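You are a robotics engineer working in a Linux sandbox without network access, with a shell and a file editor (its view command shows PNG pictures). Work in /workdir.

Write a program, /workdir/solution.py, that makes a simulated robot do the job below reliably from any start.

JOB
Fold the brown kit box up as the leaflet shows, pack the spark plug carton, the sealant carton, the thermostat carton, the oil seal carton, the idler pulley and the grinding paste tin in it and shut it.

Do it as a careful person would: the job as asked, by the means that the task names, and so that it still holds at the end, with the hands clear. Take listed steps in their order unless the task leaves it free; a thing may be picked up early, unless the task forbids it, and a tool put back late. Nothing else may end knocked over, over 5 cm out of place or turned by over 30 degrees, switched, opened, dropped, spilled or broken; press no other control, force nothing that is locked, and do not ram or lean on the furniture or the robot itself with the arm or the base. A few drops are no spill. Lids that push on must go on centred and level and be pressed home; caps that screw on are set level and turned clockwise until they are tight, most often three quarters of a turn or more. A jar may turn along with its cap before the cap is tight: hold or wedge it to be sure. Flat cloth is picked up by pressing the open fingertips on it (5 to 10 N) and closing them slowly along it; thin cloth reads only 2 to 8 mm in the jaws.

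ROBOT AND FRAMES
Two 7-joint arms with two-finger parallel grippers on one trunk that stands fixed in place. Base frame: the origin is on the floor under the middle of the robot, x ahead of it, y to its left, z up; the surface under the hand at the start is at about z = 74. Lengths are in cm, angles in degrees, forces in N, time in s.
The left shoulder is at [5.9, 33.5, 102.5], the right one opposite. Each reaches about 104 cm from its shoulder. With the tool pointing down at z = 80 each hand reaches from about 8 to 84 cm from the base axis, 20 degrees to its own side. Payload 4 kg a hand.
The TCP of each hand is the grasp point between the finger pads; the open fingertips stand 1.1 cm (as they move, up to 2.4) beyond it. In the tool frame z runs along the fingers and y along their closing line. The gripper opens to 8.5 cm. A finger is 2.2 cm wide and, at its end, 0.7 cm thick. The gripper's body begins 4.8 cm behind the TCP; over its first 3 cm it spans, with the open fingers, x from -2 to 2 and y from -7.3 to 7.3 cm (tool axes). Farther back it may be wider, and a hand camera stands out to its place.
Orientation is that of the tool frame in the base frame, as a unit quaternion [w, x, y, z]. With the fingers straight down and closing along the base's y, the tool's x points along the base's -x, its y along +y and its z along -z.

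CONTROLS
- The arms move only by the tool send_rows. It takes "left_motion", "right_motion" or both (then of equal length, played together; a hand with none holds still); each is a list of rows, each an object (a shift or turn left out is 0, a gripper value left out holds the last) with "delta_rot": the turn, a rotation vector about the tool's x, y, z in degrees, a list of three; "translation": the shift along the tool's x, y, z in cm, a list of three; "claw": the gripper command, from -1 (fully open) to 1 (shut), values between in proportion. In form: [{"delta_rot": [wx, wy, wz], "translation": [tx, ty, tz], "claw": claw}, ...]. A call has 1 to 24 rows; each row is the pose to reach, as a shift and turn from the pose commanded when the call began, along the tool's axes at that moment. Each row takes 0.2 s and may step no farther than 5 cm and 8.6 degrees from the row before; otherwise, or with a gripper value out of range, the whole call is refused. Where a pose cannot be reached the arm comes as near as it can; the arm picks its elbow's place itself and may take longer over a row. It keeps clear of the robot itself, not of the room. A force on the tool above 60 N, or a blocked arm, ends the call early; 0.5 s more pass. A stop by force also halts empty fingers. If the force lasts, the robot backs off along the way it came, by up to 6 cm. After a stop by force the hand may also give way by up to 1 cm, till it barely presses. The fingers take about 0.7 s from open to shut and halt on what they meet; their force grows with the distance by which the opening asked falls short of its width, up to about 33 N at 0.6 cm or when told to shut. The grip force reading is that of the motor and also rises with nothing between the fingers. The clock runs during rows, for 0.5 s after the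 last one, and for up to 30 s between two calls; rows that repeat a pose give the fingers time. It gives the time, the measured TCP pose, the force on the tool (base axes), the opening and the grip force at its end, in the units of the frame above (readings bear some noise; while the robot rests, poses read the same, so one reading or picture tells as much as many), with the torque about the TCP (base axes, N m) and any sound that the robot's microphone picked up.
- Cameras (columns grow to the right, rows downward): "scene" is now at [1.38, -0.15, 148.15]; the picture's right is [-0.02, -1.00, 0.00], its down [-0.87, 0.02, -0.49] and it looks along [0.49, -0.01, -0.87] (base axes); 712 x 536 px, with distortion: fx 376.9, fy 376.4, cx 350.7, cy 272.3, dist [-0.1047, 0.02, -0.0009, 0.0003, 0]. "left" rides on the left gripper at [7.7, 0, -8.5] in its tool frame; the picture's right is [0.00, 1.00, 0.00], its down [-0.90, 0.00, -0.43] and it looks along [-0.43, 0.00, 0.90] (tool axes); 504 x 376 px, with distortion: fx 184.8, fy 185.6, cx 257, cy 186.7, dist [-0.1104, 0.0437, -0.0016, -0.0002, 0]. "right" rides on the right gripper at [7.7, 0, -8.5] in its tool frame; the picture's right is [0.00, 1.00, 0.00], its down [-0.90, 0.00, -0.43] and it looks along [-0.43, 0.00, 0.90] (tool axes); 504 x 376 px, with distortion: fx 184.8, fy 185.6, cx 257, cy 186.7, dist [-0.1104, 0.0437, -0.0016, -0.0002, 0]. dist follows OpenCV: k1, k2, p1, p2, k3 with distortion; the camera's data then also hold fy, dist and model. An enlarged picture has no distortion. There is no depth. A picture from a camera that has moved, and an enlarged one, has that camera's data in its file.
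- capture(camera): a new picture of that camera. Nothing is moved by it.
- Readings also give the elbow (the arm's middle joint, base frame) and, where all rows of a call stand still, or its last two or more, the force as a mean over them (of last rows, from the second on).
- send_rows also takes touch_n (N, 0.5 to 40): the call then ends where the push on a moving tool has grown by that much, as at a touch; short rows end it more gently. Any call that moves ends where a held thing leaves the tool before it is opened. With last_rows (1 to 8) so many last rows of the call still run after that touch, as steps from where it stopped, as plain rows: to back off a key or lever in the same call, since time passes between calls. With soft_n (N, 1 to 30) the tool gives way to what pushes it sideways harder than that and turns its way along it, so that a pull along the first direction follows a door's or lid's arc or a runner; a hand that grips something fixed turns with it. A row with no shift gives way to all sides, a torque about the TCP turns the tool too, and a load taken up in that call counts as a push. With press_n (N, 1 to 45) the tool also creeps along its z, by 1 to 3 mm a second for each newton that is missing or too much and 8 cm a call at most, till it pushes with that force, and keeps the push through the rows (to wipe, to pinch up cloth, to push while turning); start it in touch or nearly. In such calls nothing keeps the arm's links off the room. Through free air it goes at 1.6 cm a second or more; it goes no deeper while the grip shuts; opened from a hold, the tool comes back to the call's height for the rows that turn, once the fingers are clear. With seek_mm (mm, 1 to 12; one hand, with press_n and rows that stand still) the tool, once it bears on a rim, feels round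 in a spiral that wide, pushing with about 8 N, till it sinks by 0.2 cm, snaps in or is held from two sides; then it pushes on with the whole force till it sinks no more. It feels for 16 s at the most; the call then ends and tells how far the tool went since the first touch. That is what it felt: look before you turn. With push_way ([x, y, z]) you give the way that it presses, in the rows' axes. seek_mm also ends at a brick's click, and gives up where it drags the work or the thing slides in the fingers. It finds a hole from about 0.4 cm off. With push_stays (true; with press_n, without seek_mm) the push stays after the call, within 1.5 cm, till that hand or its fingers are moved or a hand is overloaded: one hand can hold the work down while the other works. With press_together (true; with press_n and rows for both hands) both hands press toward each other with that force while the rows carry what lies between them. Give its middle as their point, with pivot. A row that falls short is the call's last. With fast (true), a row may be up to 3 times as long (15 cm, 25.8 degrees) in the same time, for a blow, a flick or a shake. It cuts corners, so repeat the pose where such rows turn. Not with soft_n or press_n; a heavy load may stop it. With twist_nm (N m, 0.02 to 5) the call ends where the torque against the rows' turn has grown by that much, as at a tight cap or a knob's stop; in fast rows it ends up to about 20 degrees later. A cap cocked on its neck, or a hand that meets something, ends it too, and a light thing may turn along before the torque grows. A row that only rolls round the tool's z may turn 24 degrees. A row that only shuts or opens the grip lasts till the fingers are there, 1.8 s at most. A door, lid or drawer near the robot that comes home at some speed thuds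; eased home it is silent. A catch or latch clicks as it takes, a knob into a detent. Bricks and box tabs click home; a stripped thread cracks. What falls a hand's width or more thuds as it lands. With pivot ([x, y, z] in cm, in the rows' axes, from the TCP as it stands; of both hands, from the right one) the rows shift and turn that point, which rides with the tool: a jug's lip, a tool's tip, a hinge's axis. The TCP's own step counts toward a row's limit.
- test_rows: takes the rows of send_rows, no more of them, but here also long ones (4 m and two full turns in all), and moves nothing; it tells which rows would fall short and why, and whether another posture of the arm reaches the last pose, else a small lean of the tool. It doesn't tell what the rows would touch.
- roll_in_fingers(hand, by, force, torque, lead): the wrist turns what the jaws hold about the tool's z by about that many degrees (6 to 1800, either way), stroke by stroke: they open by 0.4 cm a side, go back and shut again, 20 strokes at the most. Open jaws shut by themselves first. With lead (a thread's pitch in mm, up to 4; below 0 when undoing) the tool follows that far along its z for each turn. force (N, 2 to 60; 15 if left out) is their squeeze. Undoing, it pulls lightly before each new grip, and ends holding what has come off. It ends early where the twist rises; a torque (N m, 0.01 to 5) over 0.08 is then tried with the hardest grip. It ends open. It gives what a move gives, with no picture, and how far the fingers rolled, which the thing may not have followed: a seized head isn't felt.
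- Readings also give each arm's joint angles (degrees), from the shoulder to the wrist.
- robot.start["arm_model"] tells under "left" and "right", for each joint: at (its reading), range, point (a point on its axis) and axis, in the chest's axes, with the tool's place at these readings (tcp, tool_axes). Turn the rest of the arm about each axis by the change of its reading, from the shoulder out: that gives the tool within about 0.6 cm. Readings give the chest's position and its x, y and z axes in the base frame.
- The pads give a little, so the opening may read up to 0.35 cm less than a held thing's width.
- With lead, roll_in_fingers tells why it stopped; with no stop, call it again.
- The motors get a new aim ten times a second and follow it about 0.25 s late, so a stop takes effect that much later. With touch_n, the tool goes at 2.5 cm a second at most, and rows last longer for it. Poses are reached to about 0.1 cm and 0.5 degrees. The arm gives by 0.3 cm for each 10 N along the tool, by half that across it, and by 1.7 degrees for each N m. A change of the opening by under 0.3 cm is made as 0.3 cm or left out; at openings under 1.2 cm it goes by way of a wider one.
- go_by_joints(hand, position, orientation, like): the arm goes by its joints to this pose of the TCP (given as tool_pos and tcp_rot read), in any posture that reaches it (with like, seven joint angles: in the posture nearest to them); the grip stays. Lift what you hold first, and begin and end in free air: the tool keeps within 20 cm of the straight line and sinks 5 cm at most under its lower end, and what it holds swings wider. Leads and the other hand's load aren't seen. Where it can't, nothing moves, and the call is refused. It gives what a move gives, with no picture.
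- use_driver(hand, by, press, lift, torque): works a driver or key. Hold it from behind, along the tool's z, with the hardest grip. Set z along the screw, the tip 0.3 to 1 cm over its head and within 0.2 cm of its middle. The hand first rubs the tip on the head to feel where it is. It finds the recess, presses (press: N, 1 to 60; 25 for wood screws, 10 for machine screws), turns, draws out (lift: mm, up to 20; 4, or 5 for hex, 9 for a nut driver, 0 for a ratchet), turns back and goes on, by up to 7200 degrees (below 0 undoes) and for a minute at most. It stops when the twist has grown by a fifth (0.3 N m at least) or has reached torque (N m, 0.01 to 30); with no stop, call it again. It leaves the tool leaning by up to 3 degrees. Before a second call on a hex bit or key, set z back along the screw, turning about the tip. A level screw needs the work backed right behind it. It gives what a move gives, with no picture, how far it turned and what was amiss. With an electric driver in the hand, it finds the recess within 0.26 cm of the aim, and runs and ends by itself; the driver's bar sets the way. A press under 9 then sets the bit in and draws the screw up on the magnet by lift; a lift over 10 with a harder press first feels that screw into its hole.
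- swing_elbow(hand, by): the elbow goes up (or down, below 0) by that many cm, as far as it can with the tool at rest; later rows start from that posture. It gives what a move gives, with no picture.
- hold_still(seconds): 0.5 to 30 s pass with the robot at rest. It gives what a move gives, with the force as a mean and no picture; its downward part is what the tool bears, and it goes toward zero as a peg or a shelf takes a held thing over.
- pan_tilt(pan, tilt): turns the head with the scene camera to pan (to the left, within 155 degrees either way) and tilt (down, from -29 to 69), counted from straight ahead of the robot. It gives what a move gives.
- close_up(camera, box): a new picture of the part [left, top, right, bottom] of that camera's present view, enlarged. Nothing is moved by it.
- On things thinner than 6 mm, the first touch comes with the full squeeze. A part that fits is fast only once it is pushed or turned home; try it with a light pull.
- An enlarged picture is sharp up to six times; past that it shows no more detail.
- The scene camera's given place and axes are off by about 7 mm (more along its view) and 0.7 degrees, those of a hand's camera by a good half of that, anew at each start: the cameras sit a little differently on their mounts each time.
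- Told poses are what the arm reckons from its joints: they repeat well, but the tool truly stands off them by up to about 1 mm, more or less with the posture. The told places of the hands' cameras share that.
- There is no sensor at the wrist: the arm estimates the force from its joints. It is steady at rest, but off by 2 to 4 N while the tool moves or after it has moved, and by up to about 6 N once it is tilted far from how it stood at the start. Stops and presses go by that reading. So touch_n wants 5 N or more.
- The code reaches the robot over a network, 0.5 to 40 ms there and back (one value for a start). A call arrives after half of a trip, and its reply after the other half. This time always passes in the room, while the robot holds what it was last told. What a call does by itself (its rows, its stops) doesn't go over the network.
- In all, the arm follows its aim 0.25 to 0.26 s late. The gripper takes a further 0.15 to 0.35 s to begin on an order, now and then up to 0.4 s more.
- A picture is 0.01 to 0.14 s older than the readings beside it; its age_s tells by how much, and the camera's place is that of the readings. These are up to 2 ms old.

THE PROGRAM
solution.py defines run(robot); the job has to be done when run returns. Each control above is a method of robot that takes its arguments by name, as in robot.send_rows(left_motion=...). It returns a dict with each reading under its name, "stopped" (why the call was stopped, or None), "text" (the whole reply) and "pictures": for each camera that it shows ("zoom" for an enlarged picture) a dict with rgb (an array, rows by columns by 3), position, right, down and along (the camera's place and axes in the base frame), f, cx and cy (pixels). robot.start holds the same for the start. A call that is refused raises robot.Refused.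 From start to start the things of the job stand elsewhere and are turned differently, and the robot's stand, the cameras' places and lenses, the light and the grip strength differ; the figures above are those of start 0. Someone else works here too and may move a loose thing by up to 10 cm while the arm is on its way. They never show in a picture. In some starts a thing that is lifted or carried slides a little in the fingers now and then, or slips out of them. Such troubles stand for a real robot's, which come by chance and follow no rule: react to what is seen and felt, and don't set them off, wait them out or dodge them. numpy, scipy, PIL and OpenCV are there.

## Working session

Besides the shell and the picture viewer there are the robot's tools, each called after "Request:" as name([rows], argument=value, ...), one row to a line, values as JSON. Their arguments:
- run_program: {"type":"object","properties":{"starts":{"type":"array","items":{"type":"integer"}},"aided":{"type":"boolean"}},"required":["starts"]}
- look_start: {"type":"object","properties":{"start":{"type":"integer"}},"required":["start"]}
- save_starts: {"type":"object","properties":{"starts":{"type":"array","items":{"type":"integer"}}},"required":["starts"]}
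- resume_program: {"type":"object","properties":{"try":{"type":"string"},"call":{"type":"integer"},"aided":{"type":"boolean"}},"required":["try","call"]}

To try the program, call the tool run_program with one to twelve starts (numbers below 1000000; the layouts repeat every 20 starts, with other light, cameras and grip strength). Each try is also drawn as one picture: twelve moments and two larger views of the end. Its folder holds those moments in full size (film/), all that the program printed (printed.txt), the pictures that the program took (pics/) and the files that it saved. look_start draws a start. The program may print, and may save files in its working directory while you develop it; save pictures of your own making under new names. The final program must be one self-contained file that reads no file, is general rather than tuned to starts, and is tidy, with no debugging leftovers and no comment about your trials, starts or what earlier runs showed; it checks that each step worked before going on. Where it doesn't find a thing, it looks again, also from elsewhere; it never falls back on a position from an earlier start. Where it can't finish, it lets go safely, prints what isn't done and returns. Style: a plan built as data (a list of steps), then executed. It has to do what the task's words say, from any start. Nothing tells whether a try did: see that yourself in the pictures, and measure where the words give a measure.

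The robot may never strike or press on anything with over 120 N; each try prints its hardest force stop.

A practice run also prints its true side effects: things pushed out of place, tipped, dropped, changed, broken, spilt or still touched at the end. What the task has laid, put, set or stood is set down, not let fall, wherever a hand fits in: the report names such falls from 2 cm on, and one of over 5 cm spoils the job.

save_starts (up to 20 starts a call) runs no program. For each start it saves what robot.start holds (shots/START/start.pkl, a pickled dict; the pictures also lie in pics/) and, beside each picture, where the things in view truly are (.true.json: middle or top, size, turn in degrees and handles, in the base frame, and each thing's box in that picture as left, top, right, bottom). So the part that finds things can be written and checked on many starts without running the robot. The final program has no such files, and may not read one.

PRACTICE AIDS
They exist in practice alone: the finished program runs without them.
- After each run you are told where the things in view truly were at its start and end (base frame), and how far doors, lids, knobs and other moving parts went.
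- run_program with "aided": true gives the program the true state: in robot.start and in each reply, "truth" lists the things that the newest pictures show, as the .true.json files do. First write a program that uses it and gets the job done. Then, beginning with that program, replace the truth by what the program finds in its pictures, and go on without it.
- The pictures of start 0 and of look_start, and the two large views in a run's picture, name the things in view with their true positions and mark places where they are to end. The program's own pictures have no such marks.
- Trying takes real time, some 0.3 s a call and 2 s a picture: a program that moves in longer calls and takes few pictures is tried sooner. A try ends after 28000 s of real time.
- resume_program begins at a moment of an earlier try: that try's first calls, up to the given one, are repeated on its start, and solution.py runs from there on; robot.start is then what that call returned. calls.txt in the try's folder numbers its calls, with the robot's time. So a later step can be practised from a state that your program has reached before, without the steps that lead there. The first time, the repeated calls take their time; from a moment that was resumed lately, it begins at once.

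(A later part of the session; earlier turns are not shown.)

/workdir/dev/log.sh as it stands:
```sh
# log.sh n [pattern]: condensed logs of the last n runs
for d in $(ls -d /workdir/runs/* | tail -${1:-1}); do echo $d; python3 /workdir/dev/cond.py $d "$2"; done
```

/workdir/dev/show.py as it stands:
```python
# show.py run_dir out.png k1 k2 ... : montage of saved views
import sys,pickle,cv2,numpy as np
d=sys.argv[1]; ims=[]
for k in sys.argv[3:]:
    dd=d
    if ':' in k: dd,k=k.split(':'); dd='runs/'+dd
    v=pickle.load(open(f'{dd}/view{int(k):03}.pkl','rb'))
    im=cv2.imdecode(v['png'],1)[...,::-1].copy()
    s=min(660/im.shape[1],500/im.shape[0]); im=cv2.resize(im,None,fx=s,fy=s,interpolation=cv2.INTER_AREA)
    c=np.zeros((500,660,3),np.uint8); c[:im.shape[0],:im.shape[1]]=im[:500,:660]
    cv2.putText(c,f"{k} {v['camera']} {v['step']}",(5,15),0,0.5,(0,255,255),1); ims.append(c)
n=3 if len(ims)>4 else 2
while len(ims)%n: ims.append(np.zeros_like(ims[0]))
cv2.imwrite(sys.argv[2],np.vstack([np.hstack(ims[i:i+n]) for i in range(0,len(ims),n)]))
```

Request:
resume_program(try="082_start195", call=155, aided=true)

```text
start 195: the program ran to its end; ended at 634 s after 146 calls; force stops 0; side effects: none; picture: runs/083_start195/film.png
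truly, at the start (base frame, cm): brown kit box middle [54.8, -5.9, 74.1], turned 4.0 degrees; spark plug carton middle [83.3, 24.9, 75.2], turned 76.0 degrees; brown kit box inside top [54.8, -5.7, 74.3], turned 4.0 degrees; sealant carton middle [64.7, 34.9, 75.1], turned 55.0 degrees; thermostat carton middle [85.9, -36.7, 75.4], turned 34.0 degrees; oil seal carton middle [77.8, -48.5, 74.9], turned 93.0 degrees; idler pulley middle [63.1, -38.0, 75.2], turned -107.0 degrees; grinding paste tin middle [49.6, 37.4, 75.2], turned -113.0 degrees; brown kit box lid middle [53.3, 15.2, 74.1], turned to 0.0 degrees (shut 90.0, open 0.0); short boot middle [46.8, -68.7, 74.9], turned 0.0 degrees; brown kit box back wall middle [54.1, 4.9, 74.1], turned to -0.0 degrees (shut 90.0, open 0.0); brown kit box lid flap middle [52.6, 25.0, 74.1], turned to 0.0 degrees (shut 90.0, open 0.0); brown kit box left lid wing middle [41.1, 14.7, 74.1], turned to 0.0 degrees (shut 90.0, open 0.0); brown kit box right lid wing middle [65.5, 16.4, 74.1], turned to 0.0 degrees (shut 90.0, open 0.0); short boot middle [51.1, -74.7, 74.9], turned -180.0 degrees; brown kit box left back ear middle [40.8, 3.9, 74.1], turned to 0.0 degrees (shut 90.0, open 0.0)
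truly, at the end (base frame, cm): brown kit box middle [55.2, -7.7, 74.1], turned 1.0 degrees; brown kit box wall top middle [55.4, -15.6, 79.5], turned to 83.1 degrees (shut 90.0, open 0.0); brown kit box front wall middle [55.4, -15.9, 76.8], turned to 89.5 degrees (shut 90.0, open 0.0); brown kit box inner wall middle [55.4, -15.2, 76.9], turned to 96.1 degrees (shut 90.0, open 0.0); brown kit box lid flap middle [55.4, -14.8, 76.9], turned to 86.3 degrees (shut 90.0, open 0.0); brown kit box left front ear middle [47.6, -15.7, 76.8], turned to 89.6 degrees (shut 90.0, open 0.0); brown kit box lid middle [55.2, -7.0, 79.3], turned to 93.5 degrees (shut 90.0, open 0.0); brown kit box left lid wing middle [45.0, -7.5, 77.2], turned to 89.9 degrees (shut 90.0, open 0.0); brown kit box left side middle [44.6, -7.9, 76.8], turned to 89.5 degrees (shut 90.0, open 0.0); brown kit box right lid wing middle [65.4, -7.1, 77.2], turned to 90.3 degrees (shut 90.0, open 0.0); brown kit box right side middle [65.9, -7.5, 76.8], turned to 89.5 degrees (shut 90.0, open 0.0); brown kit box back wall middle [55.1, 0.5, 76.8], turned to 87.9 degrees (shut 90.0, open 0.0); brown kit box left back ear middle [47.3, 0.0, 76.8], turned to 89.5 degrees (shut 90.0, open 0.0); short boot middle [58.8, -65.2, 74.9], turned -180.0 degrees; short boot middle [46.8, -68.7, 74.9], turned 0.0 degrees; leaflet middle [91.6, -8.0, 87.3], turned -93.0 degrees
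truly, parts that move: brown kit box lid turns from 90 (shut) to 0 (open) degrees: 0 at the start, -1.7 to 93.5 on the way, 93.5 at the end; brown kit box back wall turns from 90 (shut) to 0 (open) degrees: -0 at the start, -0.2 to 87.9 on the way, 87.9 at the end; brown kit box lid flap turns from 90 (shut) to 0 (open) degrees: 0 at the start, 0 to 116.7 on the way, 86.3 at the end; brown kit box left lid wing turns from 90 (shut) to 0 (open) degrees: 0 at the start, 0 to 159.2 on the way, 89.9 at the end; brown kit box right lid wing turns from 90 (shut) to 0 (open) degrees: 0 at the start, 0 to 159.9 on the way, 90.3 at the end; brown kit box left back ear turns from 90 (shut) to 0 (open) degrees: 0 at the start, -77.3 to 158.5 on the way, 89.5 at the end; brown kit box left front ear turns from 90 (shut) to 0 (open) degrees: -0 at the start, -77.3 to 159 on the way, 89.6 at the end; brown kit box inner wall turns from 90 (shut) to 0 (open) degrees: -0 at the start, -0 to 126.8 on the way, 96.1 at the end
```

```bash
cd /workdir; bash dev/log.sh 1 | cut -c1-220 | tail -60; cat dev/wrap.py; ls runs/083_start195 runs/083_start195/pics | head -80
```

```text
/workdir/runs/083_start195
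#19... #20... #21... #22.. [24 oil 0.66 6.6,-4.2] #23... #24.. #25 [36 spa 0.64 -6.3,3.1] [36 sea NO 0.53 3.5,5.9] [36 sea 0.57 3.4,5.9]. [36 oil 0.65 6.6,-4.2].. #26 93.5>90.5
END 633.7 FW=90 wt=83 iw=96 lid=94 flap=86 nwing=90 nfe=90 ffe=90

# ======================= development wrapper
import pickle, builtins, base64, time as _time
np.set_printoptions(precision=2, suppress=True, linewidth=220)
_log=open('log.txt','w'); _jl=open('joints.txt','w'); _st={'n':0,'truth':{},'k':0,'step':''}
def log(*a): _log.write(' '.join(str(np.round(x,2)) if isinstance(x,(float,np.floating)) else str(x) for x in a)+'\n'); _log.flush()
def print(*a): builtins.print(*a); log('!!',*a)
TN={'near wall':'left side','far wall':'right side','near wing':'left lid wing','far wing':'right lid wing','flap':'lid flap'}
def tname(n): return 'brown kit box '+TN.get(n,n.replace('near','left').replace('far','right'))
def tangles(): return {n:_st['truth'][tname(n)]['now'] for n in PANELS if tname(n) in _st['truth']}
def short(): return ' '.join(f"{''.join(w[0] for w in n.split()) if ' ' in n and 'wing' not in n else n.replace('near ','n').replace('far ','f') if 'wing' in n else n}={v:.0f}" if n!='front wall' else f'FW={v:.0f}' for n,v in tangles().items() if abs(v)>1.5 and n in _st['seen'])
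def tbox():
    b=_st['truth'].get('brown kit box')
    if not b: return None
    ys=[]
    for n in('near wall','far wall','front wall','back wall'):
        t=_st['truth'].get(tname(n))
        if t and n in _st['seen']: ys.append(b['yaw']+wrapped(heading(t['axis'])-b['yaw'],90))
    return Place(*b['centre'][:2],float(np.mean(ys+[b['yaw']])))
_call=Arms.call
def _c(self,control,**k):
    r=_call(self,control,**k); _st['n']+=1
    if r.get('truth'):
        _st['truth'].update({t['name']:t for t in r['truth']}); names={t['name'] for t in r['truth']}; _st['seen']={n for n in PANELS if tname(n) in names}; _st['names']=names
    h=re.findall(r'heard:.*',r['text'])
    if control=='send_rows' and (OPT.get('verbose') and any(v in _st['step'] for v in OPT['verbose']) or r['stopped'] or h):
        w=_st['work']; B=w.box or Place(0,0,0)
        log('   ',_st['n'],f"{r['clock']:.0f}s",short() if _st['truth'] else '',*[f"|{x[0]} tip{B.local(self.measured(x).tip()).round(1)} F{(self.force(x)@B.axes()).round()} w{self.measured(x).width:.2f}" for x in HANDS if x+'_motion' in k],*h,(r['stopped'] or '')[:90])
    if control=='send_rows' and r.get('truth'):
        for name,x,_ in [_st['work'].held]*bool(_st['work'].held):
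            t=[t for t in r['truth'] if t['name']==name]; P=self.measured(x)
            if t and x+'_motion' in k: log('      held',_st['n'],((t[0]['centre']-P.tip())@P.axes).round(1),'yaw',round(wrapped(t[0]['yaw']-heading(P.axes[:,0]),90)),'tilt',t[0]['tilt'],f'w{P.width:.2f}',self.force(x).round())
    if control in('send_rows','go_by_joints'):
        _jl.write(f"{_st['n']} {_st['step'][-16:]} "+' | '.join(f"{np.round(r[x+'_joint angles']).astype(int)} tip{self.measured(x).tip().round().astype(int)} att{attitude(x,self.measured(x).axes).round().astype(int)}" if x+'_motion' in k or k.get('hand')==x else '' for x in HANDS)+'\n'); _jl.flush()
    if control=='send_rows' and re.search('short|reach',r['text']): log('    TEXT',[l for l in r['text'].split('\n') if re.search('short|reach',l)],self.now['left_joint angles'],self.now['right_joint angles'])
    if control=='send_rows':
        for x in HANDS:
            q=np.abs(r[x+'_joint angles']); m=(vec(175,126,175,145,175,117,175)-q); _st['jm']=min(_st.get('jm',(99,'')),(round(m.min()),f'{x[0]}{m.argmin()+1}'))
            _st['fm']=max(_st.get('fm',0),np.linalg.norm(r[x+'_ft_force']))
    return r
Arms.call=_c
_view=Work.view
def _v(self,camera,around=None):
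    v=_view(self,camera,around); _st['k']+=1; v.k=_st['k']
    if OPT.get('save',1):
        pic={k:x for k,x in v.picture.items() if k!='rgb'}
        pickle.dump(dict(pic=pic,png=cv2.imencode('.png',np.asarray(v.picture['rgb']))[1],hidden=cv2.imencode('.png',v.hidden)[1],camera=camera,mount=v.mount,step=_st['step'],box=self.box and tuple(self.box),angles=dict(self.angles),loose=set(self.loose),
          parts={k:tuple(p) for k,p in self.parts.items()},tables=self.tables,tbox=_st['truth'] and tbox() and tuple(tbox()),tangles=tangles(),truth={k:t for k,t in _st['truth'].items() if k in _st.get('names',())},edge=self.edge and tuple(self.edge),leaflet=self.leaflet and tuple(self.leaflet),n=_st['n']),open(f'view{v.k:03}.pkl','wb'))
    return v
Work.view=_v
_fit=fit_box
def fit_box(*a,**k):
    r=_fit(*a,**k); _st['agree']=r[1]; return r
def moved():
    for n in PARTS:
        t=_st['truth'].get(n)
        if t:
            old=_st.setdefault('pp',{}).get(n); _st['pp'][n]=t['centre']
            if old and n not in _st['step'] and not in_box(_st['work'],Place(*t['centre'][:2],0)) and np.linalg.norm(np.subtract(old,t['centre']))>0.7: log('    MOVED',n,old,t['centre'])
_look=Work.look
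def _l(self):
    before=self.box; v=_look(self); t=_st['truth'] and tbox()
    log('    look',v.k,f"agree {_st['agree']:.2f} moved",vec(*self.box)-before,*(['err',vec(*self.box)-t] if t else []))
    if OPT.get('true_box'): self.box=t
    moved()
    return v
Work.look=_l
_hinge=hinge_angle
def hinge_angle(views,place,before,after,name):
    m=_hinge(views,place,before,after,name); t=tangles().get(name)
    log('    hinge',_st['k']-1,name,'true',t,'seen',m,'|',short() if t is not None else '')
    return t if OPT.get('true_hinges') else m
_spot=spot_part
def spot_part(work,view,name,near,span,*a):
    t=_st['truth'].get(name); ok=None
    if not OPT.get('true_parts'): ok=_spot(work,view,name,near,span,*a)
    else:
        if t: work.parts[name]=Place(*t['centre'][:2],t['yaw'])
        ok=bool(t)
    p=work.parts.get(name); B=work.box
    log('    part',view.k,name[:7],ok,f"score {_st.get('score',0):.2f}",*(['at',(B.local(p.world(0*Z))[:2] if in_box(work,p) else vec(p.x,p.y)).round(1)] if p else []),*(['err',vec(p.x-t['centre'][0],p.y-t['centre'][1],wrapped(p.yaw-t['yaw'],90) if PARTS[name].band else 0).round(1),f"z{t['centre'][2]-74:.1f} tilt",t['tilt']] if t and p else []))
    return ok
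_fp=find_part
def find_part(*a,**k):
    r=_fp(*a,**k); _st['score']=r[0] if a[1].marks else max(r[0],_st['score']); return r
_sp=spot_patch
def spot_patch(work,view,name,span):
    r=_sp(work,view,name,span); t=_st['truth'].get(name); p=work.parts[name]
    log('    patch',view.k,name[:7],r and np.round(r,1),'at',work.box.local(p.world(0*Z))[:2].round(1),*(['err',vec(p.x-t['centre'][0],p.y-t['centre'][1]).round(1),f"z{t['centre'][2]-74:.1f} tilt",t['tilt']] if t else [])); return r
_take=take
def take(work,name,hand,grip,*a):
    if a: log('    grip',np.round(grip,1))
    return _take(work,name,hand,grip,*a)
_send=Arms.send
def _s(self,rows,options):
    w=_st['work']
    for name,hand,_ in [w.held]*bool(w.held):
        ys=OPT.get('slip',{}).get(name[:3])
        if ys and hand in rows and len(rows[hand])>5 and not options:
            y=[w.box.local(p.tip())[1] for p in rows[hand]]; k=int(np.argmin(np.abs(np.array(y)-ys[0])))
            if abs(y[k]-ys[0])<3:
                log('    INJECT',name,w.box.local(rows[hand][k].tip())); ys.pop(0)
                rows={hand:[p.opened(PARTS[name].width+1.2) if k<=i<k+3 else p for i,p in enumerate((rows[hand][:k+2]+rows[hand][k+1:k+2]*3)[:24])]}
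                _send(self,rows,options); return 'the held thing left the tool (injected)'
    return _send(self,rows,options)
Arms.send=_s
def _pack_state(w):
    d={k:v for k,v in w.__dict__.items() if k not in('arms','overview','parts','held','vacant')}
    d={k:(('Place',tuple(v)) if isinstance(v,Place) else v) for k,v in d.items()}
    o=w.overview
    return dict(d=d,parts={k:tuple(p) for k,p in w.parts.items()},aims={h:tuple(p) for h,p in w.arms.aims.items()},leaflet=w.arms.leaflet and tuple(w.arms.leaflet),truth=_st['truth'],
       overview=o and (dict(o.picture,rgb=None),cv2.imencode('.jpg',np.asarray(o.picture['rgb']))[1],o.mount))
def run(robot):
    work=Work(robot); _st['work']=work; first=0; _st['seen']=set(PANELS)
    if robot.start.get('truth'): _st['truth'].update({t['name']:t for t in robot.start['truth']})
    if STATE:
        first,n,s=pickle.loads(base64.b64decode(STATE)); _st['n']=n
        for k,v in s['d'].items(): setattr(work,k,Place(*v[1]) if isinstance(v,tuple) and v[:1]==('Place',) else v)
        work.parts={k:Place(*p) for k,p in s['parts'].items()}; work.arms.aims={h:Pose(*p) for h,p in s['aims'].items()}; work.arms.leaflet=s['leaflet'] and Block(*s['leaflet'])
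        if s['overview']: work.overview=View(dict(s['overview'][0],rgb=cv2.imdecode(s['overview'][1],1)),'scene',s['overview'][2])
        if robot.start.get('truth'): _st['truth']={**s['truth'],**_st['truth']}
    for number,step in enumerate(PLAN):
        if number<first or number in OPT.get('skip',()): continue
        if number>OPT.get('last',99): break
        pickle.dump((number,_st['n'],_pack_state(work)),open(f'state{number:02}.pkl','wb')); _st['step']=step.name; _st.pop('jm',0); _st.pop('fm',0)
        log(f"#{number} {step.name} call {_st['n']} t={work.arms.now['clock']:.0f}")
        ok=attempt(work,step)
        if step.skill is find_blank and work.box: log('    mounts',*[v.round(2) for v in work.mounts.values()],*(['err',vec(*work.box)-tbox()] if _st['truth'] else []))
        if step.skill is choose_station: log('    box',vec(*work.box),'edge',vec(*work.edge),'leaflet',vec(*work.leaflet),'station',vec(*work.station),work.first_side)
        if _st.get('jm',(99,))[0]<8 or _st.get('fm',0)>40: log('    joint margin',_st.get('jm'),'force',_st.get('fm'))
        if not ok:
            print('Not done:', step.name); return
    log('END',work.arms.now['clock'],short() if _st['truth'] else '')
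    if 'extra' in globals(): extra(work)
runs/083_start195:
calls.txt
film
film.png
joints.txt
log.txt
pics
printed.txt
solution.py
state19.pkl
state20.pkl
state21.pkl
state22.pkl
state23.pkl
state24.pkl
state25.pkl
state26.pkl
view001.pkl
view002.pkl
view003.pkl
view004.pkl
view005.pkl
view006.pkl
view007.pkl
view008.pkl
view009.pkl
view010.pkl
view011.pkl
view012.pkl
view013.pkl
view014.pkl
view015.pkl
view016.pkl
view017.pkl
view018.pkl
view019.pkl
view020.pkl
view021.pkl
view022.pkl
view023.pkl
view024.pkl
view025.pkl
view026.pkl
view027.pkl
view028.pkl
view029.pkl
view030.pkl
view031.pkl
view032.pkl
view033.pkl
view034.pkl
view035.pkl
view036.pkl
view037.pkl
view038.pkl
view039.pkl

runs/083_start195/pics:
187_left.json
187_left.png
189_left.json
189_left.png
190_zoom.json
190_zoom.png
201_zoom.json
201_zoom.png
202_right.json
202_right.png
209_zoom.json
209_zoom.png
210_right.json
210_right.png
214_left.json
214_left.png
215_zoom.json
215_zoom.png
226_zoom.json
226_zoom.png
227_right.json
227_right.png
```

View /workdir/runs/083_start195/film.png

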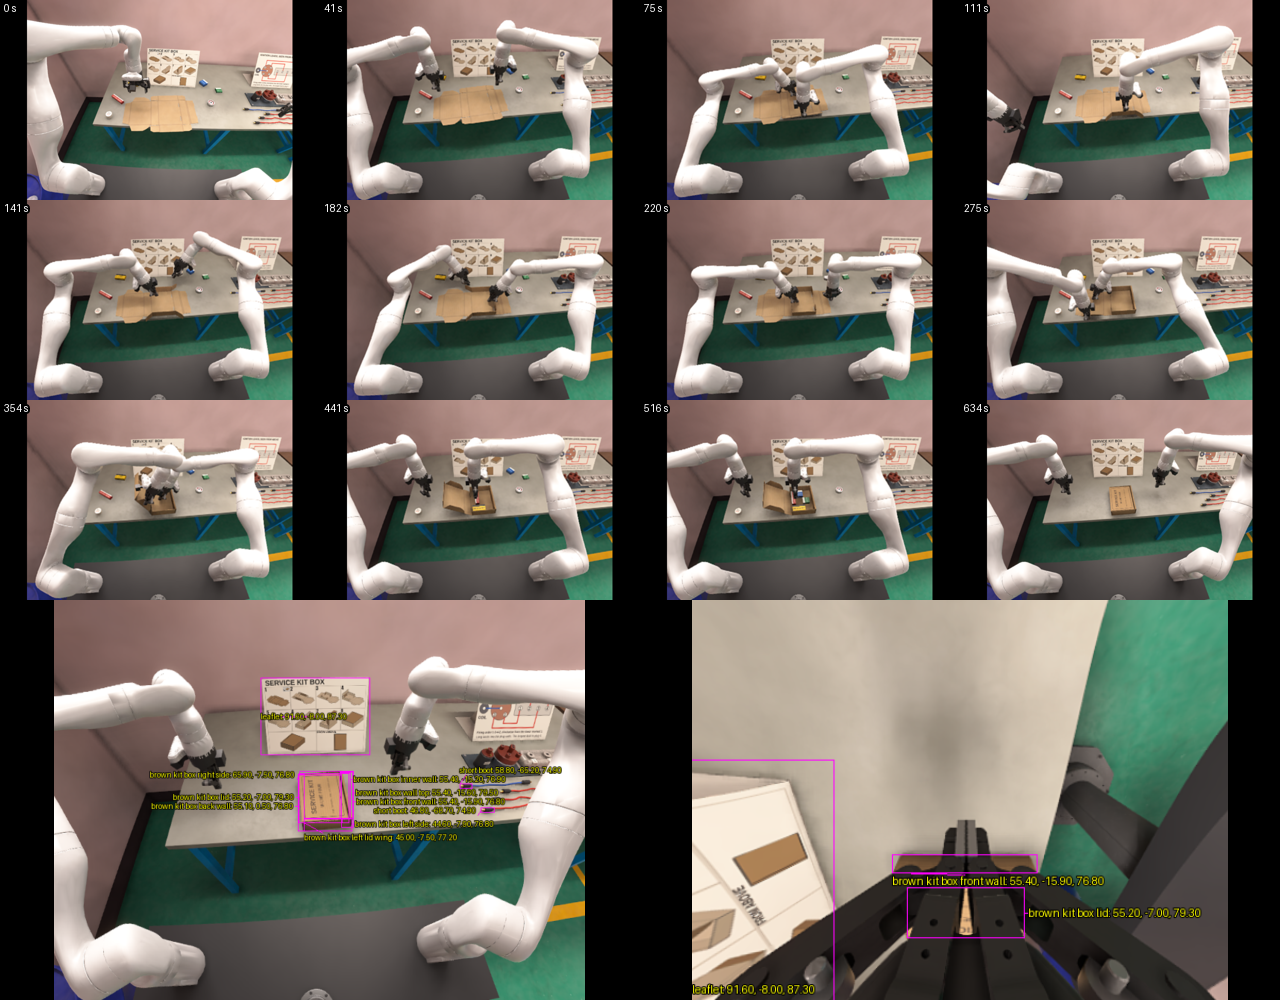

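```bash
cd /workdir; python3 dev/show.py runs/083_start195 /tmp/a.png 36 39; grep -v "^      held" runs/083_start195/log.txt | cut -c1-200 | head -150; ls pics | head -30
```

```text
#19 pack the spark plug carton call 155 t=374
    part 1 spark p True score 0.79 at [83.2 24.8] err [-0.1 -0.1  1. ] z1.2 tilt 0
    look 2 agree 0.98 moved [ 0.01 -0.    0.06] err [-0.13 -0.1   0.42]
    look 3 agree 0.98 moved [-0.01 -0.01 -0.01] err [-0.14 -0.11  0.4 ]
    part 4 spark p True score 0.70 at [-4.2  1. ] err [-0. -0.  0.] z1.5 tilt 0
    look 5 agree 0.98 moved [-0.02  0.    0.  ] err [-0.16 -0.11  0.4 ]
    part 6 spark p True score 0.68 at [-6.3  2.9] err [-0.1  0.   0. ] z1.5 tilt 0
#20 pack the sealant carton call 178 t=415
    part 7 sealant True score 0.82 at [64.7 34.7] err [-0.  -0.2  0. ] z1.1 tilt 0
    look 8 agree 0.98 moved [0.01 0.   0.02] err [-0.15 -0.11  0.46]
    look 9 agree 0.98 moved [-0.01  0.   -0.02] err [-0.16 -0.1   0.4 ]
    part 10 sealant True score 0.72 at [3.6 3.3] err [-0.1 -0.   0. ] z1.4 tilt 0
    look 11 agree 0.99 moved [-0. -0.  0.] err [-0.16 -0.1   0.4 ]
    part 12 sealant True score 0.72 at [3.4 5.8] err [-0.  -0.1  0. ] z1.4 tilt 0
#21 pack the thermostat carton call 201 t=458
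    part 13 thermos True score 0.80 at [ 85.7 -36.9] err [-0.2 -0.2  1. ] z1.4 tilt 0
    look 14 agree 0.99 moved [ 0.01 -0.    0.01] err [-0.15 -0.11  0.44]
    look 15 agree 0.98 moved [-0.01 -0.    0.01] err [-0.15 -0.11  0.42]
    part 16 thermos True score 0.78 at [ 4.1 -0.6] err [0. 0. 1.] z1.7 tilt 0
    look 17 agree 0.99 moved [-0.    0.01 -0.02] err [-0.16 -0.1   0.4 ]
    part 18 thermos True score 0.77 at [6.2 1.5] err [0.1 0.1 0. ] z1.7 tilt 0
#22 pack the oil seal carton call 223 t=494
    part 19 oil sea True score 0.76 at [ 77.7 -48.6] err [-0.1 -0.1  0. ] z0.9 tilt 0
    look 20 agree 0.98 moved [ 0.01 -0.    0.02] err [-0.14 -0.11  0.45]
    look 21 agree 0.99 moved [-0.01  0.   -0.  ] err [-0.16 -0.1   0.41]
    part 22 oil sea True score 0.82 at [ 0.1 -3.2] err [-0.1 -0.1  0. ] z1.2 tilt 0
    look 23 agree 0.98 moved [0.01 0.   0.  ] err [-0.15 -0.1   0.41]
    part 24 oil sea True score 0.66 at [ 6.6 -4.2] err [ 0. -0.  0.] z1.2 tilt 0
#23 pack the idler pulley call 245 t=531
    part 25 idler p True score 0.88 at [ 63.1 -38.2] err [ 0.  -0.1  0. ] z1.2 tilt 0
    look 26 agree 0.99 moved [ 0.01 -0.    0.02] err [-0.14 -0.1   0.47]
    look 27 agree 0.99 moved [-0.01 -0.   -0.01] err [-0.15 -0.11  0.42]
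    part 28 idler p True score 0.86 at [-1.  -3.5] err [ 0. -0.  0.] z1.5 tilt 0
    look 29 agree 0.99 moved [-0.09 -0.03 -0.29] err [-0.14 -0.13  0.13]
    part 30 idler p True score 0.83 at [-6.  -4.1] err [ 0.1 -0.1  0. ] z1.5 tilt 0
#24 pack the grinding paste tin call 267 t=563
    part 31 grindin True score 0.78 at [49.6 37.4] err [-0. -0.  0.] z1.2 tilt 0
    look 32 agree 0.97 moved [ 0.02 -0.    0.01] err [-0.12 -0.14  0.18]
    look 33 agree 0.99 moved [-0.02 -0.   -0.01] err [-0.14 -0.14  0.13]
    part 34 grindin True score 0.85 at [-0.1 -0.6] err [ 0. -0.  0.] z1.5 tilt 0
#25 see that all is packed call 282 t=592
    look 35 agree 0.99 moved [-0.    0.01  0.  ] err [-0.14 -0.14  0.13]
    part 36 spark p True score 0.64 at [-6.3  3.1] err [-0.   0.1  1. ] z1.5 tilt 0
    part 36 sealant False score 0.53 at [3.5 5.9] err [0.1 0.  0. ] z1.4 tilt 0
    part 36 sealant True score 0.57 at [3.4 5.9] err [0. 0. 1.] z1.4 tilt 0
    part 36 thermos True score 0.76 at [6.2 1.5] err [0.  0.1 0. ] z1.7 tilt 0
    part 36 oil sea True score 0.65 at [ 6.6 -4.2] err [ 0. -0.  1.] z1.2 tilt 0
    part 36 idler p True score 0.83 at [-6.  -4.1] err [ 0.1 -0.1  0. ] z1.5 tilt 0
    part 36 grindin True score 0.85 at [-0.2 -0.6] err [-0. -0.  0.] z1.5 tilt 0
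#26 shut the lid call 286 t=602
    look 37 agree 0.99 moved [0.02 0.   0.02] err [-0.12 -0.13  0.15]
    look 38 agree 1.00 moved [-0.01 -0.   -0.21] err [-0.13 -0.14 -0.03]
    hinge 38 lid true 93.5 seen 90.5 | FW=90 wt=83 iw=96 lid=94 flap=86 nwing=90 nfe=90 ffe=90
END 633.7 FW=90 wt=83 iw=96 lid=94 flap=86 nwing=90 nfe=90 ffe=90
all0.png
all1.png
rect.png
t.png
t1.png
tops.png
```

View /tmp/a.png

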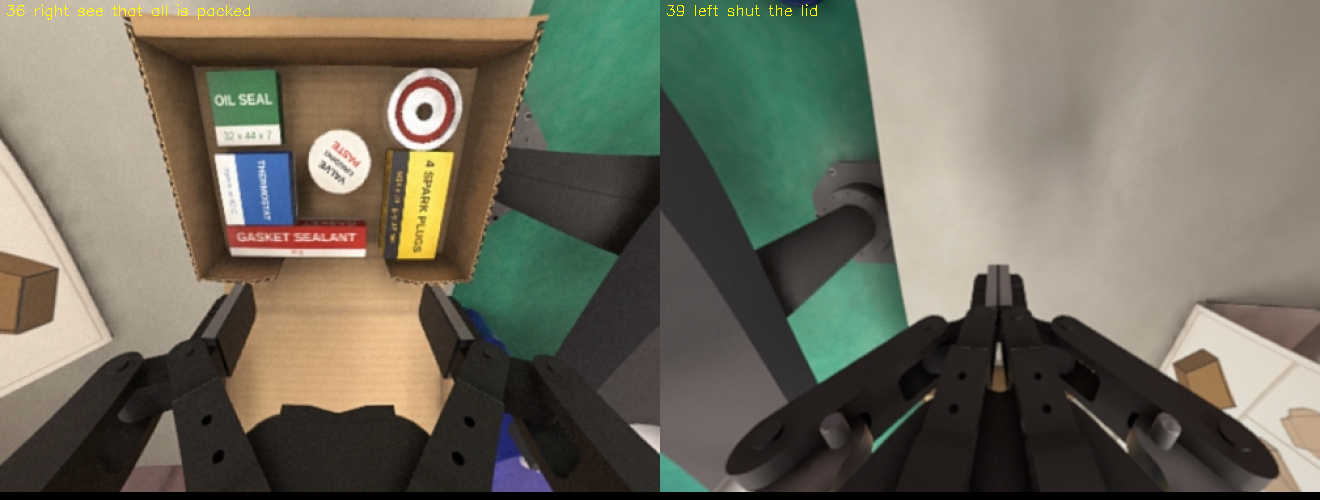

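```bash
cd /workdir; cat src/b_eyes.py; ls runs/082_start195/*.pkl | grep state
```

```text
# ---------------------------------------------------------------- pictures

GLARE = np.log(255 + 6)


class View:
    """A picture with its camera. The mount's error is a turn and a shift in the camera's axes."""

    def __init__(self, picture, camera, mount, table=None):
        self.picture, self.camera, self.mount = picture, camera, mount
        self.tones = np.log(np.asarray(picture['rgb'], np.float32) + 6)
        self.axes = np.array([picture['right'], picture['down'], picture['along']], float).T
        self.size = vec(*self.tones.shape[1::-1])
        self.hidden = np.zeros(self.tones.shape[:2], np.uint8)
        self.table = table_tone(self) if table is None else table

    @cached_property
    def card(self):
        """About 1 where the picture shows brown card, about 0 elsewhere."""
        tones = cv2.GaussianBlur(self.tones, (0, 0), 0.7)
        clipped = tones[..., 0] > GLARE - 0.04
        tones -= self.table
        warm = np.where(clipped, np.maximum(warmth(tones), 1.75 * (tones[..., 1] - tones[..., 2])), warmth(tones))
        brown = (warm < 0.95) & (np.abs(greenness(tones) - 0.02) < 0.14)
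        return (np.clip(warm / 0.35, -0.2, 1.4) * brown).astype(np.float32)

    def paint(self, mask, points):
        """Fill in, on a mask, the convex body that these points span."""
        points = points[(points - self.eye()) @ self.axes[:, 2] > 1]
        if len(points) > 2:
            pixels = np.clip(self.pixels(points), -3000, 3000).round().astype(np.int32)
            cv2.fillConvexPoly(mask, cv2.convexHull(pixels), 1)

    def eye(self):
        return np.asarray(self.picture['position']) + self.axes @ self.mount[3:]

    def pixels(self, points, mount=None):
        c, mount = self.picture, self.mount if mount is None else mount
        p = (points - np.asarray(c['position'])) @ self.axes - mount[3:]
        p = p @ Rotation.from_rotvec(np.radians(mount[:3])).as_matrix()
        depth = np.maximum(p[..., 2], 1e-3)
        x, y = np.clip(p[..., 0] / depth, -3, 3), np.clip(p[..., 1] / depth, -3, 3)
        if c.get('dist') is not None:
            k1, k2, p1, p2, k3 = c['dist']
            r = x * x + y * y
            gain = 1 + r * (k1 + r * (k2 + r * k3))
            x, y = (x * gain + 2 * p1 * x * y + p2 * (r + 2 * x * x),
                    y * gain + p1 * (r + 2 * y * y) + 2 * p2 * x * y)
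        return np.stack([c['f'] * x + c['cx'], c.get('fy', c['f']) * y + c['cy']], -1) - 0.5

    def scale(self, points):
        """Pixels to a cm at these points."""
        return self.picture['f'] / np.linalg.norm(points - self.eye(), axis=-1)

    def shows(self, pixels):
        return np.all((pixels > 2) & (pixels < self.size - 3), -1)

    def read(self, pixels, image=None):
        image, pixels = self.tones if image is None else image, pixels.astype(np.float32)
        return cv2.remap(image, pixels[..., 0], pixels[..., 1], cv2.INTER_LINEAR, borderMode=cv2.BORDER_REPLICATE)

    def plan(self, place, height, half_x, half_y, step):
        """A level plane seen from above, in tones against the table's: rows run along x, columns along y."""
        points = place.world(level_grid(height, half_x, half_y, step))
        return self.read(self.pixels(points)) - self.table, points


def level_grid(height, half_x, half_y, step):
    xs, ys = (np.arange(-round(h / step), round(h / step) + 1) * step for h in (half_x, half_y))
    return np.stack(np.broadcast_arrays(xs[:, None], ys[None], height), -1)


def warmth(tones):
    return tones[..., 0] - tones[..., 2]


def greenness(tones):
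    return tones[..., 1] - (tones[..., 0] + tones[..., 2]) / 2


def neutral(tones):
    """Grey, white or card: lit, and neither green nor purple."""
    return (np.abs(greenness(tones)) < 0.09) & (tones[..., 1] > -0.8)


def table_tone(view):
    """The bare table's tones in a picture that shows much of it."""
    tones = view.read(view.pixels(Place(55, -5, 0).world(level_grid(0, 28, 45, 0.5))))
    tones = tones[(tones[..., 1] > np.percentile(tones[..., 1], 70) - 0.7) & (np.abs(greenness(tones)) < 0.2)]
    cool = np.abs(warmth(tones) - np.percentile(warmth(tones), 25)) < 0.07
    return np.median(tones[cool], 0)


Rim = namedtuple('Rim', 'points normals names')


def silhouette(view, place, angles, step=0.6):
    """Points of the box's outline in this view (box frame), with outward normals (pixels)."""
    mask = view.hidden.copy()
    points, normals, names = [], [], []
    for name, panel in PANELS.items():
        flat, out = along_outline(panel.outline, step)
        faces = np.array([folded(name, flat, angles, z) for z in (0, CARD)])
        seen = view.pixels(place.world(faces))
        corners = np.array([folded(name, panel.outline, angles, z) for z in (0, CARD)])
        view.paint(mask, place.world(np.concatenate([*faces, *corners])))
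        beside = [view.pixels(place.world(folded(name, flat + 0.1 * way, angles, 0))) - seen[0]
                  for way in (out[:, ::-1] * [1, -1], out)]
        normal = unit(beside[0][:, ::-1] * [1, -1])
        normal *= np.sign(np.sum(normal * beside[1], 1) + 1e-9)[:, None]
        outer = np.argmax(np.sum(seen * normal, -1), 0)
        points.append(faces[outer, np.arange(len(flat))])
        normals.append(normal)
        names += [name] * len(flat)
    points, normals, names = np.concatenate(points), np.concatenate(normals), np.array(names)
    world = place.world(points)
    pixels, scale = view.pixels(world), view.scale(world)[:, None]
    probes = np.array([pixels + normals * np.maximum(d * scale, 2) for d in (0.2, 0.45, 0.8)])
    keep = ~view.read(probes, mask).any(0) & view.shows(probes).all(0) & (view.read(pixels[None], view.hidden)[0] == 0)
    return Rim(points[keep], normals[keep], names[keep])


def find_rim(view, place, rim, reach):
    """Where card ends within reach of each outline point: the points found, and their pixels."""
    world = place.world(rim.points)
    pixels, limit = view.pixels(world), reach * view.scale(world)[:, None] + 1
    offsets = np.arange(-2 * int(limit.max()) - 10, 2 * int(limit.max()) + 11) / 2
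    lines = pixels[:, None] + rim.normals[:, None] * offsets[:, None]
    across = rim.normals[:, None, ::-1] * [1, -1]
    profile = np.mean([view.read(lines + across * d, view.card) for d in range(-2, 3)], 0)
    windows = np.lib.stride_tricks.sliding_window_view(profile, 21, 1)
    fall = windows[..., :10].mean(-1) - windows[..., 11:].mean(-1)
    off = np.abs(offsets[10:-10]) / limit
    best = np.argmax(np.where(off <= 1, fall - 0.2 * off, -1), 1)
    window = windows[np.arange(len(best)), best]
    inner, outer = window[:, :4].mean(1), window[:, -4:].mean(1)
    good = (inner > 0.7) & (outer < 0.3)
    share = (window[:, 4:-4].mean(1) - outer) / np.maximum(inner - outer, 0.1)
    found = pixels + rim.normals * (offsets[best + 10] + 6.5 * (share - 0.5) + 0.35)[:, None]
    return Rim(*(part[good] for part in rim)), found[good]


def rim_errors(view, place, rim, found, mount=None):
    world = place.world(rim.points)
    return np.sum((view.pixels(world, mount) - found) * rim.normals, 1) / view.scale(world)


def search_box(view, guess, angles, span, turn_span):
    """The place round a guess where the box's outline best parts card from no card."""
    rim = silhouette(view, guess, angles, 1.2)
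    world = guess.world(rim.points)
    soft = cv2.GaussianBlur(view.card, (0, 0), 0.5 * float(view.scale(world).mean()))
    out = rim.normals * view.scale(world)[:, None]
    moves = level_grid(0, span, span, 1.0).reshape(-1, 1, 3)
    best = (-np.inf, guess)
    for change in np.arange(-turn_span, turn_span + 0.1, 3.0):
        pixels = view.pixels(guess._replace(yaw=guess.yaw + change).world(rim.points) + moves)
        scores = np.mean(view.read(pixels - out, soft) - view.read(pixels + out, soft), 1)
        dx, dy, _ = moves[np.argmax(scores), 0]
        best = max(best, (scores.max(), Place(guess.x + dx, guess.y + dy, guess.yaw + change)))
    return best[1]


def fit_box(view, place, angles, loose=(), reaches=(1.6, 0.7, 0.35)):
    """Fit the box's outline to a view. Gives the place and the share of the outline that agrees."""
    for reach in reaches:
        rim = silhouette(view, place, angles)
        firm = ~np.isin(rim.names, list(loose))
        if firm.sum() < 15:
            return place, 0.0
        seen, found = find_rim(view, place, Rim(*(part[firm] for part in rim)), reach)
        if len(found) < 15:
            return place, 0.0
        start = vec(*place)
        fit = least_squares(
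            lambda p: np.r_[rim_errors(view, Place(*p), seen, found), (p - start) * [0.05, 0.05, 0.02]],
            start, loss='cauchy', f_scale=reach / 4)
        place = Place(*fit.x)
    return place, np.sum(np.abs(fit.fun[:-3]) < 0.2) / firm.sum()


def hinge_angle(views, place, before, after, name):
    """The angle at which the edges of a panel, and of those that hang on it, best match the views'.

    The other hinges are as after the fold once this one is half way there, else as before it. Seen
    edge on, a panel tells little, so angles near the expected one have a small head start.
    """
    def outline(panel, angle):
        angles = {**(after if angle > after[name] / 2 else before), name: angle}
        return place.world(folded(panel, along_outline(PANELS[panel].outline, 0.4)[0], angles))

    moving = [name]
    for other, panel in PANELS.items():
        moving += [other] * (panel.parent in moving)
    trials = np.arange(-70, 181, 1.5)
    edges = np.array([np.concatenate([outline(panel, angle) for panel in moving]) for angle in trials])
    scores = 0.06 * np.exp(-((trials - after[name]) / 20) ** 2)
    for view in views:
        fixed = view.hidden.copy()
        for other in set(PANELS) - set(moving):
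            cv2.polylines(fixed, [view.pixels(outline(other, 0)).round().astype(np.int32)], True, 1, 5)
        layers = cv2.GaussianBlur(np.dstack([view.tones.mean(-1), 0.4 * view.card]), (0, 0), 0.8)
        slope = np.sqrt(sum(np.sum(g * g, -1) for g in np.gradient(layers, axis=(0, 1))))
        evidence = cv2.GaussianBlur(np.clip(cv2.dilate(slope, np.ones((3, 3))) / 0.06, 0, 1), (0, 0), 1.2)
        evidence[fixed > 0] = 0.5
        pixels = view.pixels(edges)
        scores += np.where(view.shows(pixels), view.read(pixels, evidence), 0.5).mean(1) / len(views)
    return float(trials[np.argmax(scores)])


def calibrate(views, place):
    """Place of the flat blank and mount errors of the cameras that best explain all the views.

    Also gives the share of the outline that agrees in the worst view.
    """
    cameras = sorted({view.camera for view in views})
    spread = np.concatenate([[0.7] * 6 if camera == 'scene' else [0.4] * 6 for camera in cameras])
    places = [fit_box(view, place, {}, reaches=(2.5, 1.2, 0.6))[0] for view in views]
    state = np.r_[place, np.zeros(len(spread))]
    for reach in (0.7, 0.35, 0.25):
        rims = [find_rim(v, p, silhouette(v, p, {}), reach) for v, p in zip(views, places)]

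        def errors(p):
            mounts = dict(zip(cameras, p[3:].reshape(-1, 6)))
            return np.concatenate([rim_errors(v, Place(*p[:3]), *rim, mounts[v.camera])
                                   for v, rim in zip(views, rims)] + [0.15 * p[3:] / spread])

        state = least_squares(errors, state, loss='soft_l1', f_scale=reach / 3).x
        places = [Place(*state[:3])] * len(views)
        mounts = dict(zip(cameras, state[3:].reshape(-1, 6)))
        for view in views:
            view.mount = mounts[view.camera]
    agreement = [np.sum(np.abs(rim_errors(v, places[0], *rim)) < 0.15) / len(silhouette(v, places[0], {}).points)
                 for v, rim in zip(views, rims)]
    return places[0], mounts, min(agreement)


def contrasts(tones, step, by_hue):
    """How hue and brightness differ from those round about. Hue finds a part, brightness shapes it."""
    grey = tones.mean(-1, keepdims=True)
    hue = tones - grey
    if not by_hue:
        hue /= np.maximum(np.linalg.norm(hue, axis=-1, keepdims=True) / 0.5, 1)
    tones = (hue + (0.3 if by_hue else 0.6) * grey).astype(np.float32)
    return tones - cv2.GaussianBlur(tones, (0, 0), 1.8 / step)


def part_looks(part, yaw, skew, step, ground):
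    """How a part should look with its foot askew of its top: its tones, their zone, its lines."""
    def outside(x, y):
        if part.band is None:
            return np.hypot(x, y) - part.width / 2
        return np.maximum(np.abs(x) - part.length / 2, np.abs(y) - part.width / 2)

    count = round((np.hypot(part.length, part.width) / 2 + 3) / step)
    u, v = np.mgrid[-count:count + 1, -count:count + 1] * step
    x, y = u * cos(yaw) + v * sin(yaw), v * cos(yaw) - u * sin(yaw)
    dx, dy, _ = skew @ turn(Z, yaw)
    top, body = outside(x, y), np.min([outside(x - k * dx, y - k * dy) for k in (0, 0.33, 0.67, 1)], 0)
    if part.band is None:
        zones = [(np.hypot(x, y) - radius, colour) for radius, colour in part.marks.items()]
        lines = [top] + [zone for zone, _ in zones] * (len(zones) > 1)
    else:
        zones = [(np.maximum(np.abs(x) - 0.43 * part.length, np.abs(y - 0.13 * part.width) - half), colour)
                 for half, colour in part.marks.items()]
        zones.append((np.maximum(top, y + 0.22 * part.width), part.band))
        lines = [top] + [zones[-1][0]] * (len(zones) > 1)
    look = np.full((*x.shape, 3), np.log(ground) - 0.15)
    for distance, colour in [(body, np.multiply(0.55, part.colour)), (top, part.colour)] + zones:
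        look += np.clip(0.5 - distance / max(step, 0.2), 0, 1)[..., None] * (np.log(colour) - look)
    return look, (body < 0.6).astype(np.float32), np.exp(-(np.min(np.abs(lines), 0) / 0.1) ** 2).astype(np.float32)


def find_part(view, part, near, span, floor, allowed):
    """The best match for a part's top within span of a place: how alike it is, and its place."""
    def matches(centre, yaws, half, step, measure, count=1):
        size = half + np.hypot(part.length, part.width) / 2 + 3.5
        tones, points = view.plan(centre._replace(yaw=0), floor + part.height, size, size, step)
        inside = (np.hypot(points[..., 0] - centre.x, points[..., 1] - centre.y) <= half) & allowed(points)
        inside &= view.shows(view.pixels(points))
        if half > 5:
            inside &= cv2.blur(neutral(tones).astype(np.float32), (round(13 / step),) * 2) > 0.45
        score, yaws = measure(tones, step), yaws if part.band else [0]
        sight_line = view.eye() - centre.world(Z * (floor + part.height))
        skew = sight_line * part.height / (sight_line[2] + part.height)
        scores = np.array([score(*part_looks(part, yaw, skew, step, BROWN if floor else 1)) for yaw in yaws])
        best, turns = (np.pad(a, (len(inside) - len(a)) // 2) for a in (scores.max(0), scores.argmax(0)))
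        for _ in range(count):
            spot = np.unravel_index(np.argmax(best * inside), best.shape)
            yield (float(best[spot]), Place(*points[spot][:2], yaws[turns[spot]])) if inside[spot] else (0.0, centre)
            inside &= np.linalg.norm(points - points[spot], axis=-1) > 4

    def likeness(tones, step, by_hue=True):
        seen = contrasts(tones, step, by_hue)
        energy = np.sum(seen * seen, -1)

        def score(look, zone, _):
            look = contrasts(np.minimum(look, GLARE - view.table), step, by_hue) * zone[..., None]
            due = np.sum(look * look)
            found = np.maximum(cv2.matchTemplate(energy, zone, cv2.TM_CCORR), 0.2 * due)
            return cv2.matchTemplate(seen, look, cv2.TM_CCORR) / np.sqrt(found * due)
        return score

    def edges(tones, _):
        def slopes(image, least):
            slope = np.array(np.gradient(cv2.GaussianBlur(image, (0, 0), 1.2), axis=(0, 1)), np.float32)
            size = np.sqrt(np.sum(slope * slope, (0, -1), keepdims=True))
            return slope / (size + least)

        seen = slopes(tones, 0.02)
        return lambda look, _, lines: sum(cv2.matchTemplate(a, b * lines[..., None], cv2.TM_CCORR)
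                                          for a, b in zip(seen, slopes(look, 1e-3))) / lines.sum()

    def refined(place):
        _, place = next(matches(place, np.arange(0, 360, 12), 3, 0.25, likeness))
        yaws = place.yaw + np.add.outer(range(0, 360, 90), (-8, -4, 0, 4, 8)).ravel()
        _, place = next(matches(place, yaws, 2.2, 0.15, partial(likeness, by_hue=False)))
        alike, place = next(matches(place, place.yaw + np.arange(-4, 5, 2), 0.4, 0.12, likeness))
        outlined, place = next(matches(place, place.yaw + np.arange(-4, 4.1, 1), 0.5, 0.06, edges))
        return (alike + outlined) / 2, place

    guesses = matches(near, np.arange(0, 360, 15), span, 0.4, likeness, 4) if span > 5 else [(0, near)]
    return max(refined(guess) for _, guess in guesses)


def find_patches(view, part, near, span, on_card):
    """Patches of a part's colours round a place, however it lies: the place and the size of each."""
    def tinted(colour):
        seen, own = (np.stack([warmth(t), 2 * greenness(t)], -1) for t in (tones, np.log(colour)))
        return np.linalg.norm(seen - own, axis=-1) < 0.55 * np.linalg.norm(own)

    step = 0.2
    tones, points = view.plan(near._replace(yaw=0), 3, span, span, step)
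    mask = tinted(part.colour)
    if part.band is None:
        grey = np.abs(warmth(tones)) < 0.2
        mask = grey & ((tones[..., 1] > np.median(tones[grey, 1]) + 0.25) | on_card(points))
        mask |= tinted(next(iter(part.marks.values())))
    pixels = view.pixels(points)
    mask = (mask & view.shows(pixels) & (view.read(pixels, view.hidden) == 0)).astype(np.uint8)
    for operation, size in ((cv2.MORPH_CLOSE, 7), (cv2.MORPH_OPEN, 5 if part.band else 9)):
        mask = cv2.morphologyEx(mask, operation, cv2.getStructuringElement(cv2.MORPH_ELLIPSE, (size, size)))
    for contour in cv2.findContours(mask, cv2.RETR_EXTERNAL, cv2.CHAIN_APPROX_NONE)[0]:
        rim = points[contour[:, 0, 1], contour[:, 0, 0], :2].astype(np.float32)
        centre, size, yaw = cv2.minAreaRect(rim)
        if 0.6 * part.length < max(size) < 1.7 * part.length and 0.7 * part.height < min(size) < 1.6 * part.width + 1:
            yield Place(*centre, yaw + 90 * (size[0] < size[1])), sorted(size)


def strongest_line(view, centre, half_x, half_y, slants, length, measure):
    """The line of this length, about square to x, along which the measure is greatest."""
    best = (-np.inf, centre)
    for slant in slants:
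        tones, points = view.plan(centre._replace(yaw=slant), 0, half_x, half_y, 0.2)
        votes = cv2.blur(measure(tones).astype(np.float32), (round(length / 0.2), 1), borderType=cv2.BORDER_CONSTANT)
        at = np.unravel_index(np.argmax(votes), votes.shape)
        best = max(best, (float(votes[at]), Place(*points[at][:2], slant)))
    return best


def find_table_edge(view, box):
    """The table's near edge: a frame on it with x pointing onto the table."""
    def measure(tones):
        inner, outer, floor = (np.roll(tones, n, 0) for n in (-1, 1, 14))
        top = (np.abs(warmth(inner)) < 0.12) & (inner[..., 1] > -0.4)
        return np.clip(inner[..., 1] - outer[..., 1], 0, 0.7) * top * (floor[..., 1] < -0.4)
    return strongest_line(view, Place(box.x - 20, box.y, 0), 22, 60, np.arange(-6, 6.1, 0.5), 120, measure)


def find_leaflet(view, box):
    """The foot of the leaflet: a frame at its middle with x pointing behind it."""
    def measure(tones):
        light = cv2.blur(tones[..., 2], (1, 3))
        before, behind = np.roll(tones, 3, 0), np.roll(light, -3, 0)
        bare = np.abs(warmth(before)) < 0.15
        rise = np.clip(behind - np.roll(light, 2, 0), 0, 0.35)
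        return rise * bare * (behind > 0.03) * (np.roll(light, 12, 0) < behind - 0.1)
    return strongest_line(view, Place(box.x + 28, box.y, 0), 16, 50, np.arange(-30, 30.1, 1.5), 42, measure)

runs/082_start195/state00.pkl
runs/082_start195/state01.pkl
runs/082_start195/state02.pkl
runs/082_start195/state03.pkl
runs/082_start195/state04.pkl
runs/082_start195/state05.pkl
runs/082_start195/state06.pkl
runs/082_start195/state07.pkl
runs/082_start195/state08.pkl
runs/082_start195/state09.pkl
runs/082_start195/state10.pkl
runs/082_start195/state11.pkl
runs/082_start195/state12.pkl
runs/082_start195/state13.pkl
runs/082_start195/state14.pkl
runs/082_start195/state15.pkl
runs/082_start195/state16.pkl
runs/082_start195/state17.pkl
runs/082_start195/state18.pkl
runs/082_start195/state19.pkl
runs/082_start195/state20.pkl
runs/082_start195/state21.pkl
runs/082_start195/state22.pkl
runs/082_start195/state23.pkl
runs/082_start195/state24.pkl
runs/082_start195/state25.pkl
runs/082_start195/state26.pkl
```

```bash
cd /workdir; sed -n '/^#14/,/^#19/p' runs/082_start195/log.txt | cut -c1-220; grep -n "^#1[4-9]" runs/082_start195/log.txt; grep -h -A25 "^#18" runs/0[3-5]*/log.txt | grep "lid=" | head -20 | cut -c1-200
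```

```text
#14 roll the front wall over the ears call 87 t=213
    look 32 agree 1.00 moved [-0.01 -0.    0.02] err [-0.14 -0.01  0.22]
    104 254s FW=90 wt=83 iw=96 nw=89 nfe=90 nbe=88 fw=89 ffe=90 |r tip[ 4.6 -7.7  1.6] F[ 0. -4.  2.] w1.59 heard: click, click 
    look 33 agree 1.00 moved [0.09 0.35 0.95] err [-0.15 -0.06  0.05]
    hinge 33 front wall true 89.5 seen 89.0 | FW=90 wt=83 iw=96 nfe=90 ffe=90
    joint margin (18, 'r7') force 41.37
#15 fold the near wing call 109 t=261
    look 35 agree 1.00 moved [-0.   -0.08  0.01] err [-0.15 -0.14  0.07]
    look 36 agree 0.99 moved [ 0.5   0.11 -0.15] err [-0.15 -0.14 -0.09]
    hinge 36 near wing true 89.9 seen 89.0 | FW=90 wt=83 iw=96 nwing=90 nfe=90 ffe=90
#16 fold the far wing call 120 t=286
    look 38 agree 1.00 moved [-0.01 -0.01  0.01] err [-0.17 -0.15 -0.07]
    look 39 agree 0.99 moved [-0.13  0.25  0.62] err [-0.19 -0.09 -0.24]
    hinge 39 far wing true 90.3 seen 87.5 | FW=90 wt=83 iw=96 nwing=90 nfe=90 fwing=90
#17 fold the flap call 131 t=311
    look 41 agree 0.97 moved [-0.   -0.   -0.02] err [-0.19 -0.1  -0.18]
    look 42 agree 0.98 moved [ 0.29 -0.14  0.41] err [-0.1  -0.14 -0.12]
    hinge 42 flap true 65.0 seen 63.5 | FW=90 wt=83 iw=96 flap=65 nwing=90 nfe=90 fwing=90
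#18 raise the lid call 142 t=338
    look 44 agree 0.99 moved [-0.01  0.   -0.03] err [-0.11 -0.14 -0.17]
    look 45 agree 0.99 moved [0.08 0.13 0.53] err [-0.14 -0.1   0.38]
    hinge 45 back wall true 35.0 seen 35.0 | FW=90 wt=83 iw=96 flap=65 nwing=90 nfe=90 fwing=90
#19 pack the spark plug carton call 155 t=374
52:#14 roll the front wall over the ears call 87 t=213
58:#15 fold the near wing call 109 t=261
62:#16 fold the far wing call 120 t=286
66:#17 fold the flap call 131 t=311
70:#18 raise the lid call 142 t=338
74:#19 pack the spark plug carton call 155 t=374
    186 406s bw=90 lid=85 flap=48 nwing=92 nbe=90 fw=89 fwing=91 fbe=90 |l tip[2.  2.9 5.7] F[-1.  3.  6.] w2.81 stopped in row 4 (left hand): the force on the tool passed its limit at 67 N (the readi
    201 432s FW=90 wt=83 bw=62 lid=59 flap=134 nwing=91 fwing=90 fbe=90 |l tip[ 2.   3.2 15. ] F[-1.  1.  1.] w2.73 stopped in row 17 (left hand): the force on the tool passed its limit at 60 N (the r
```

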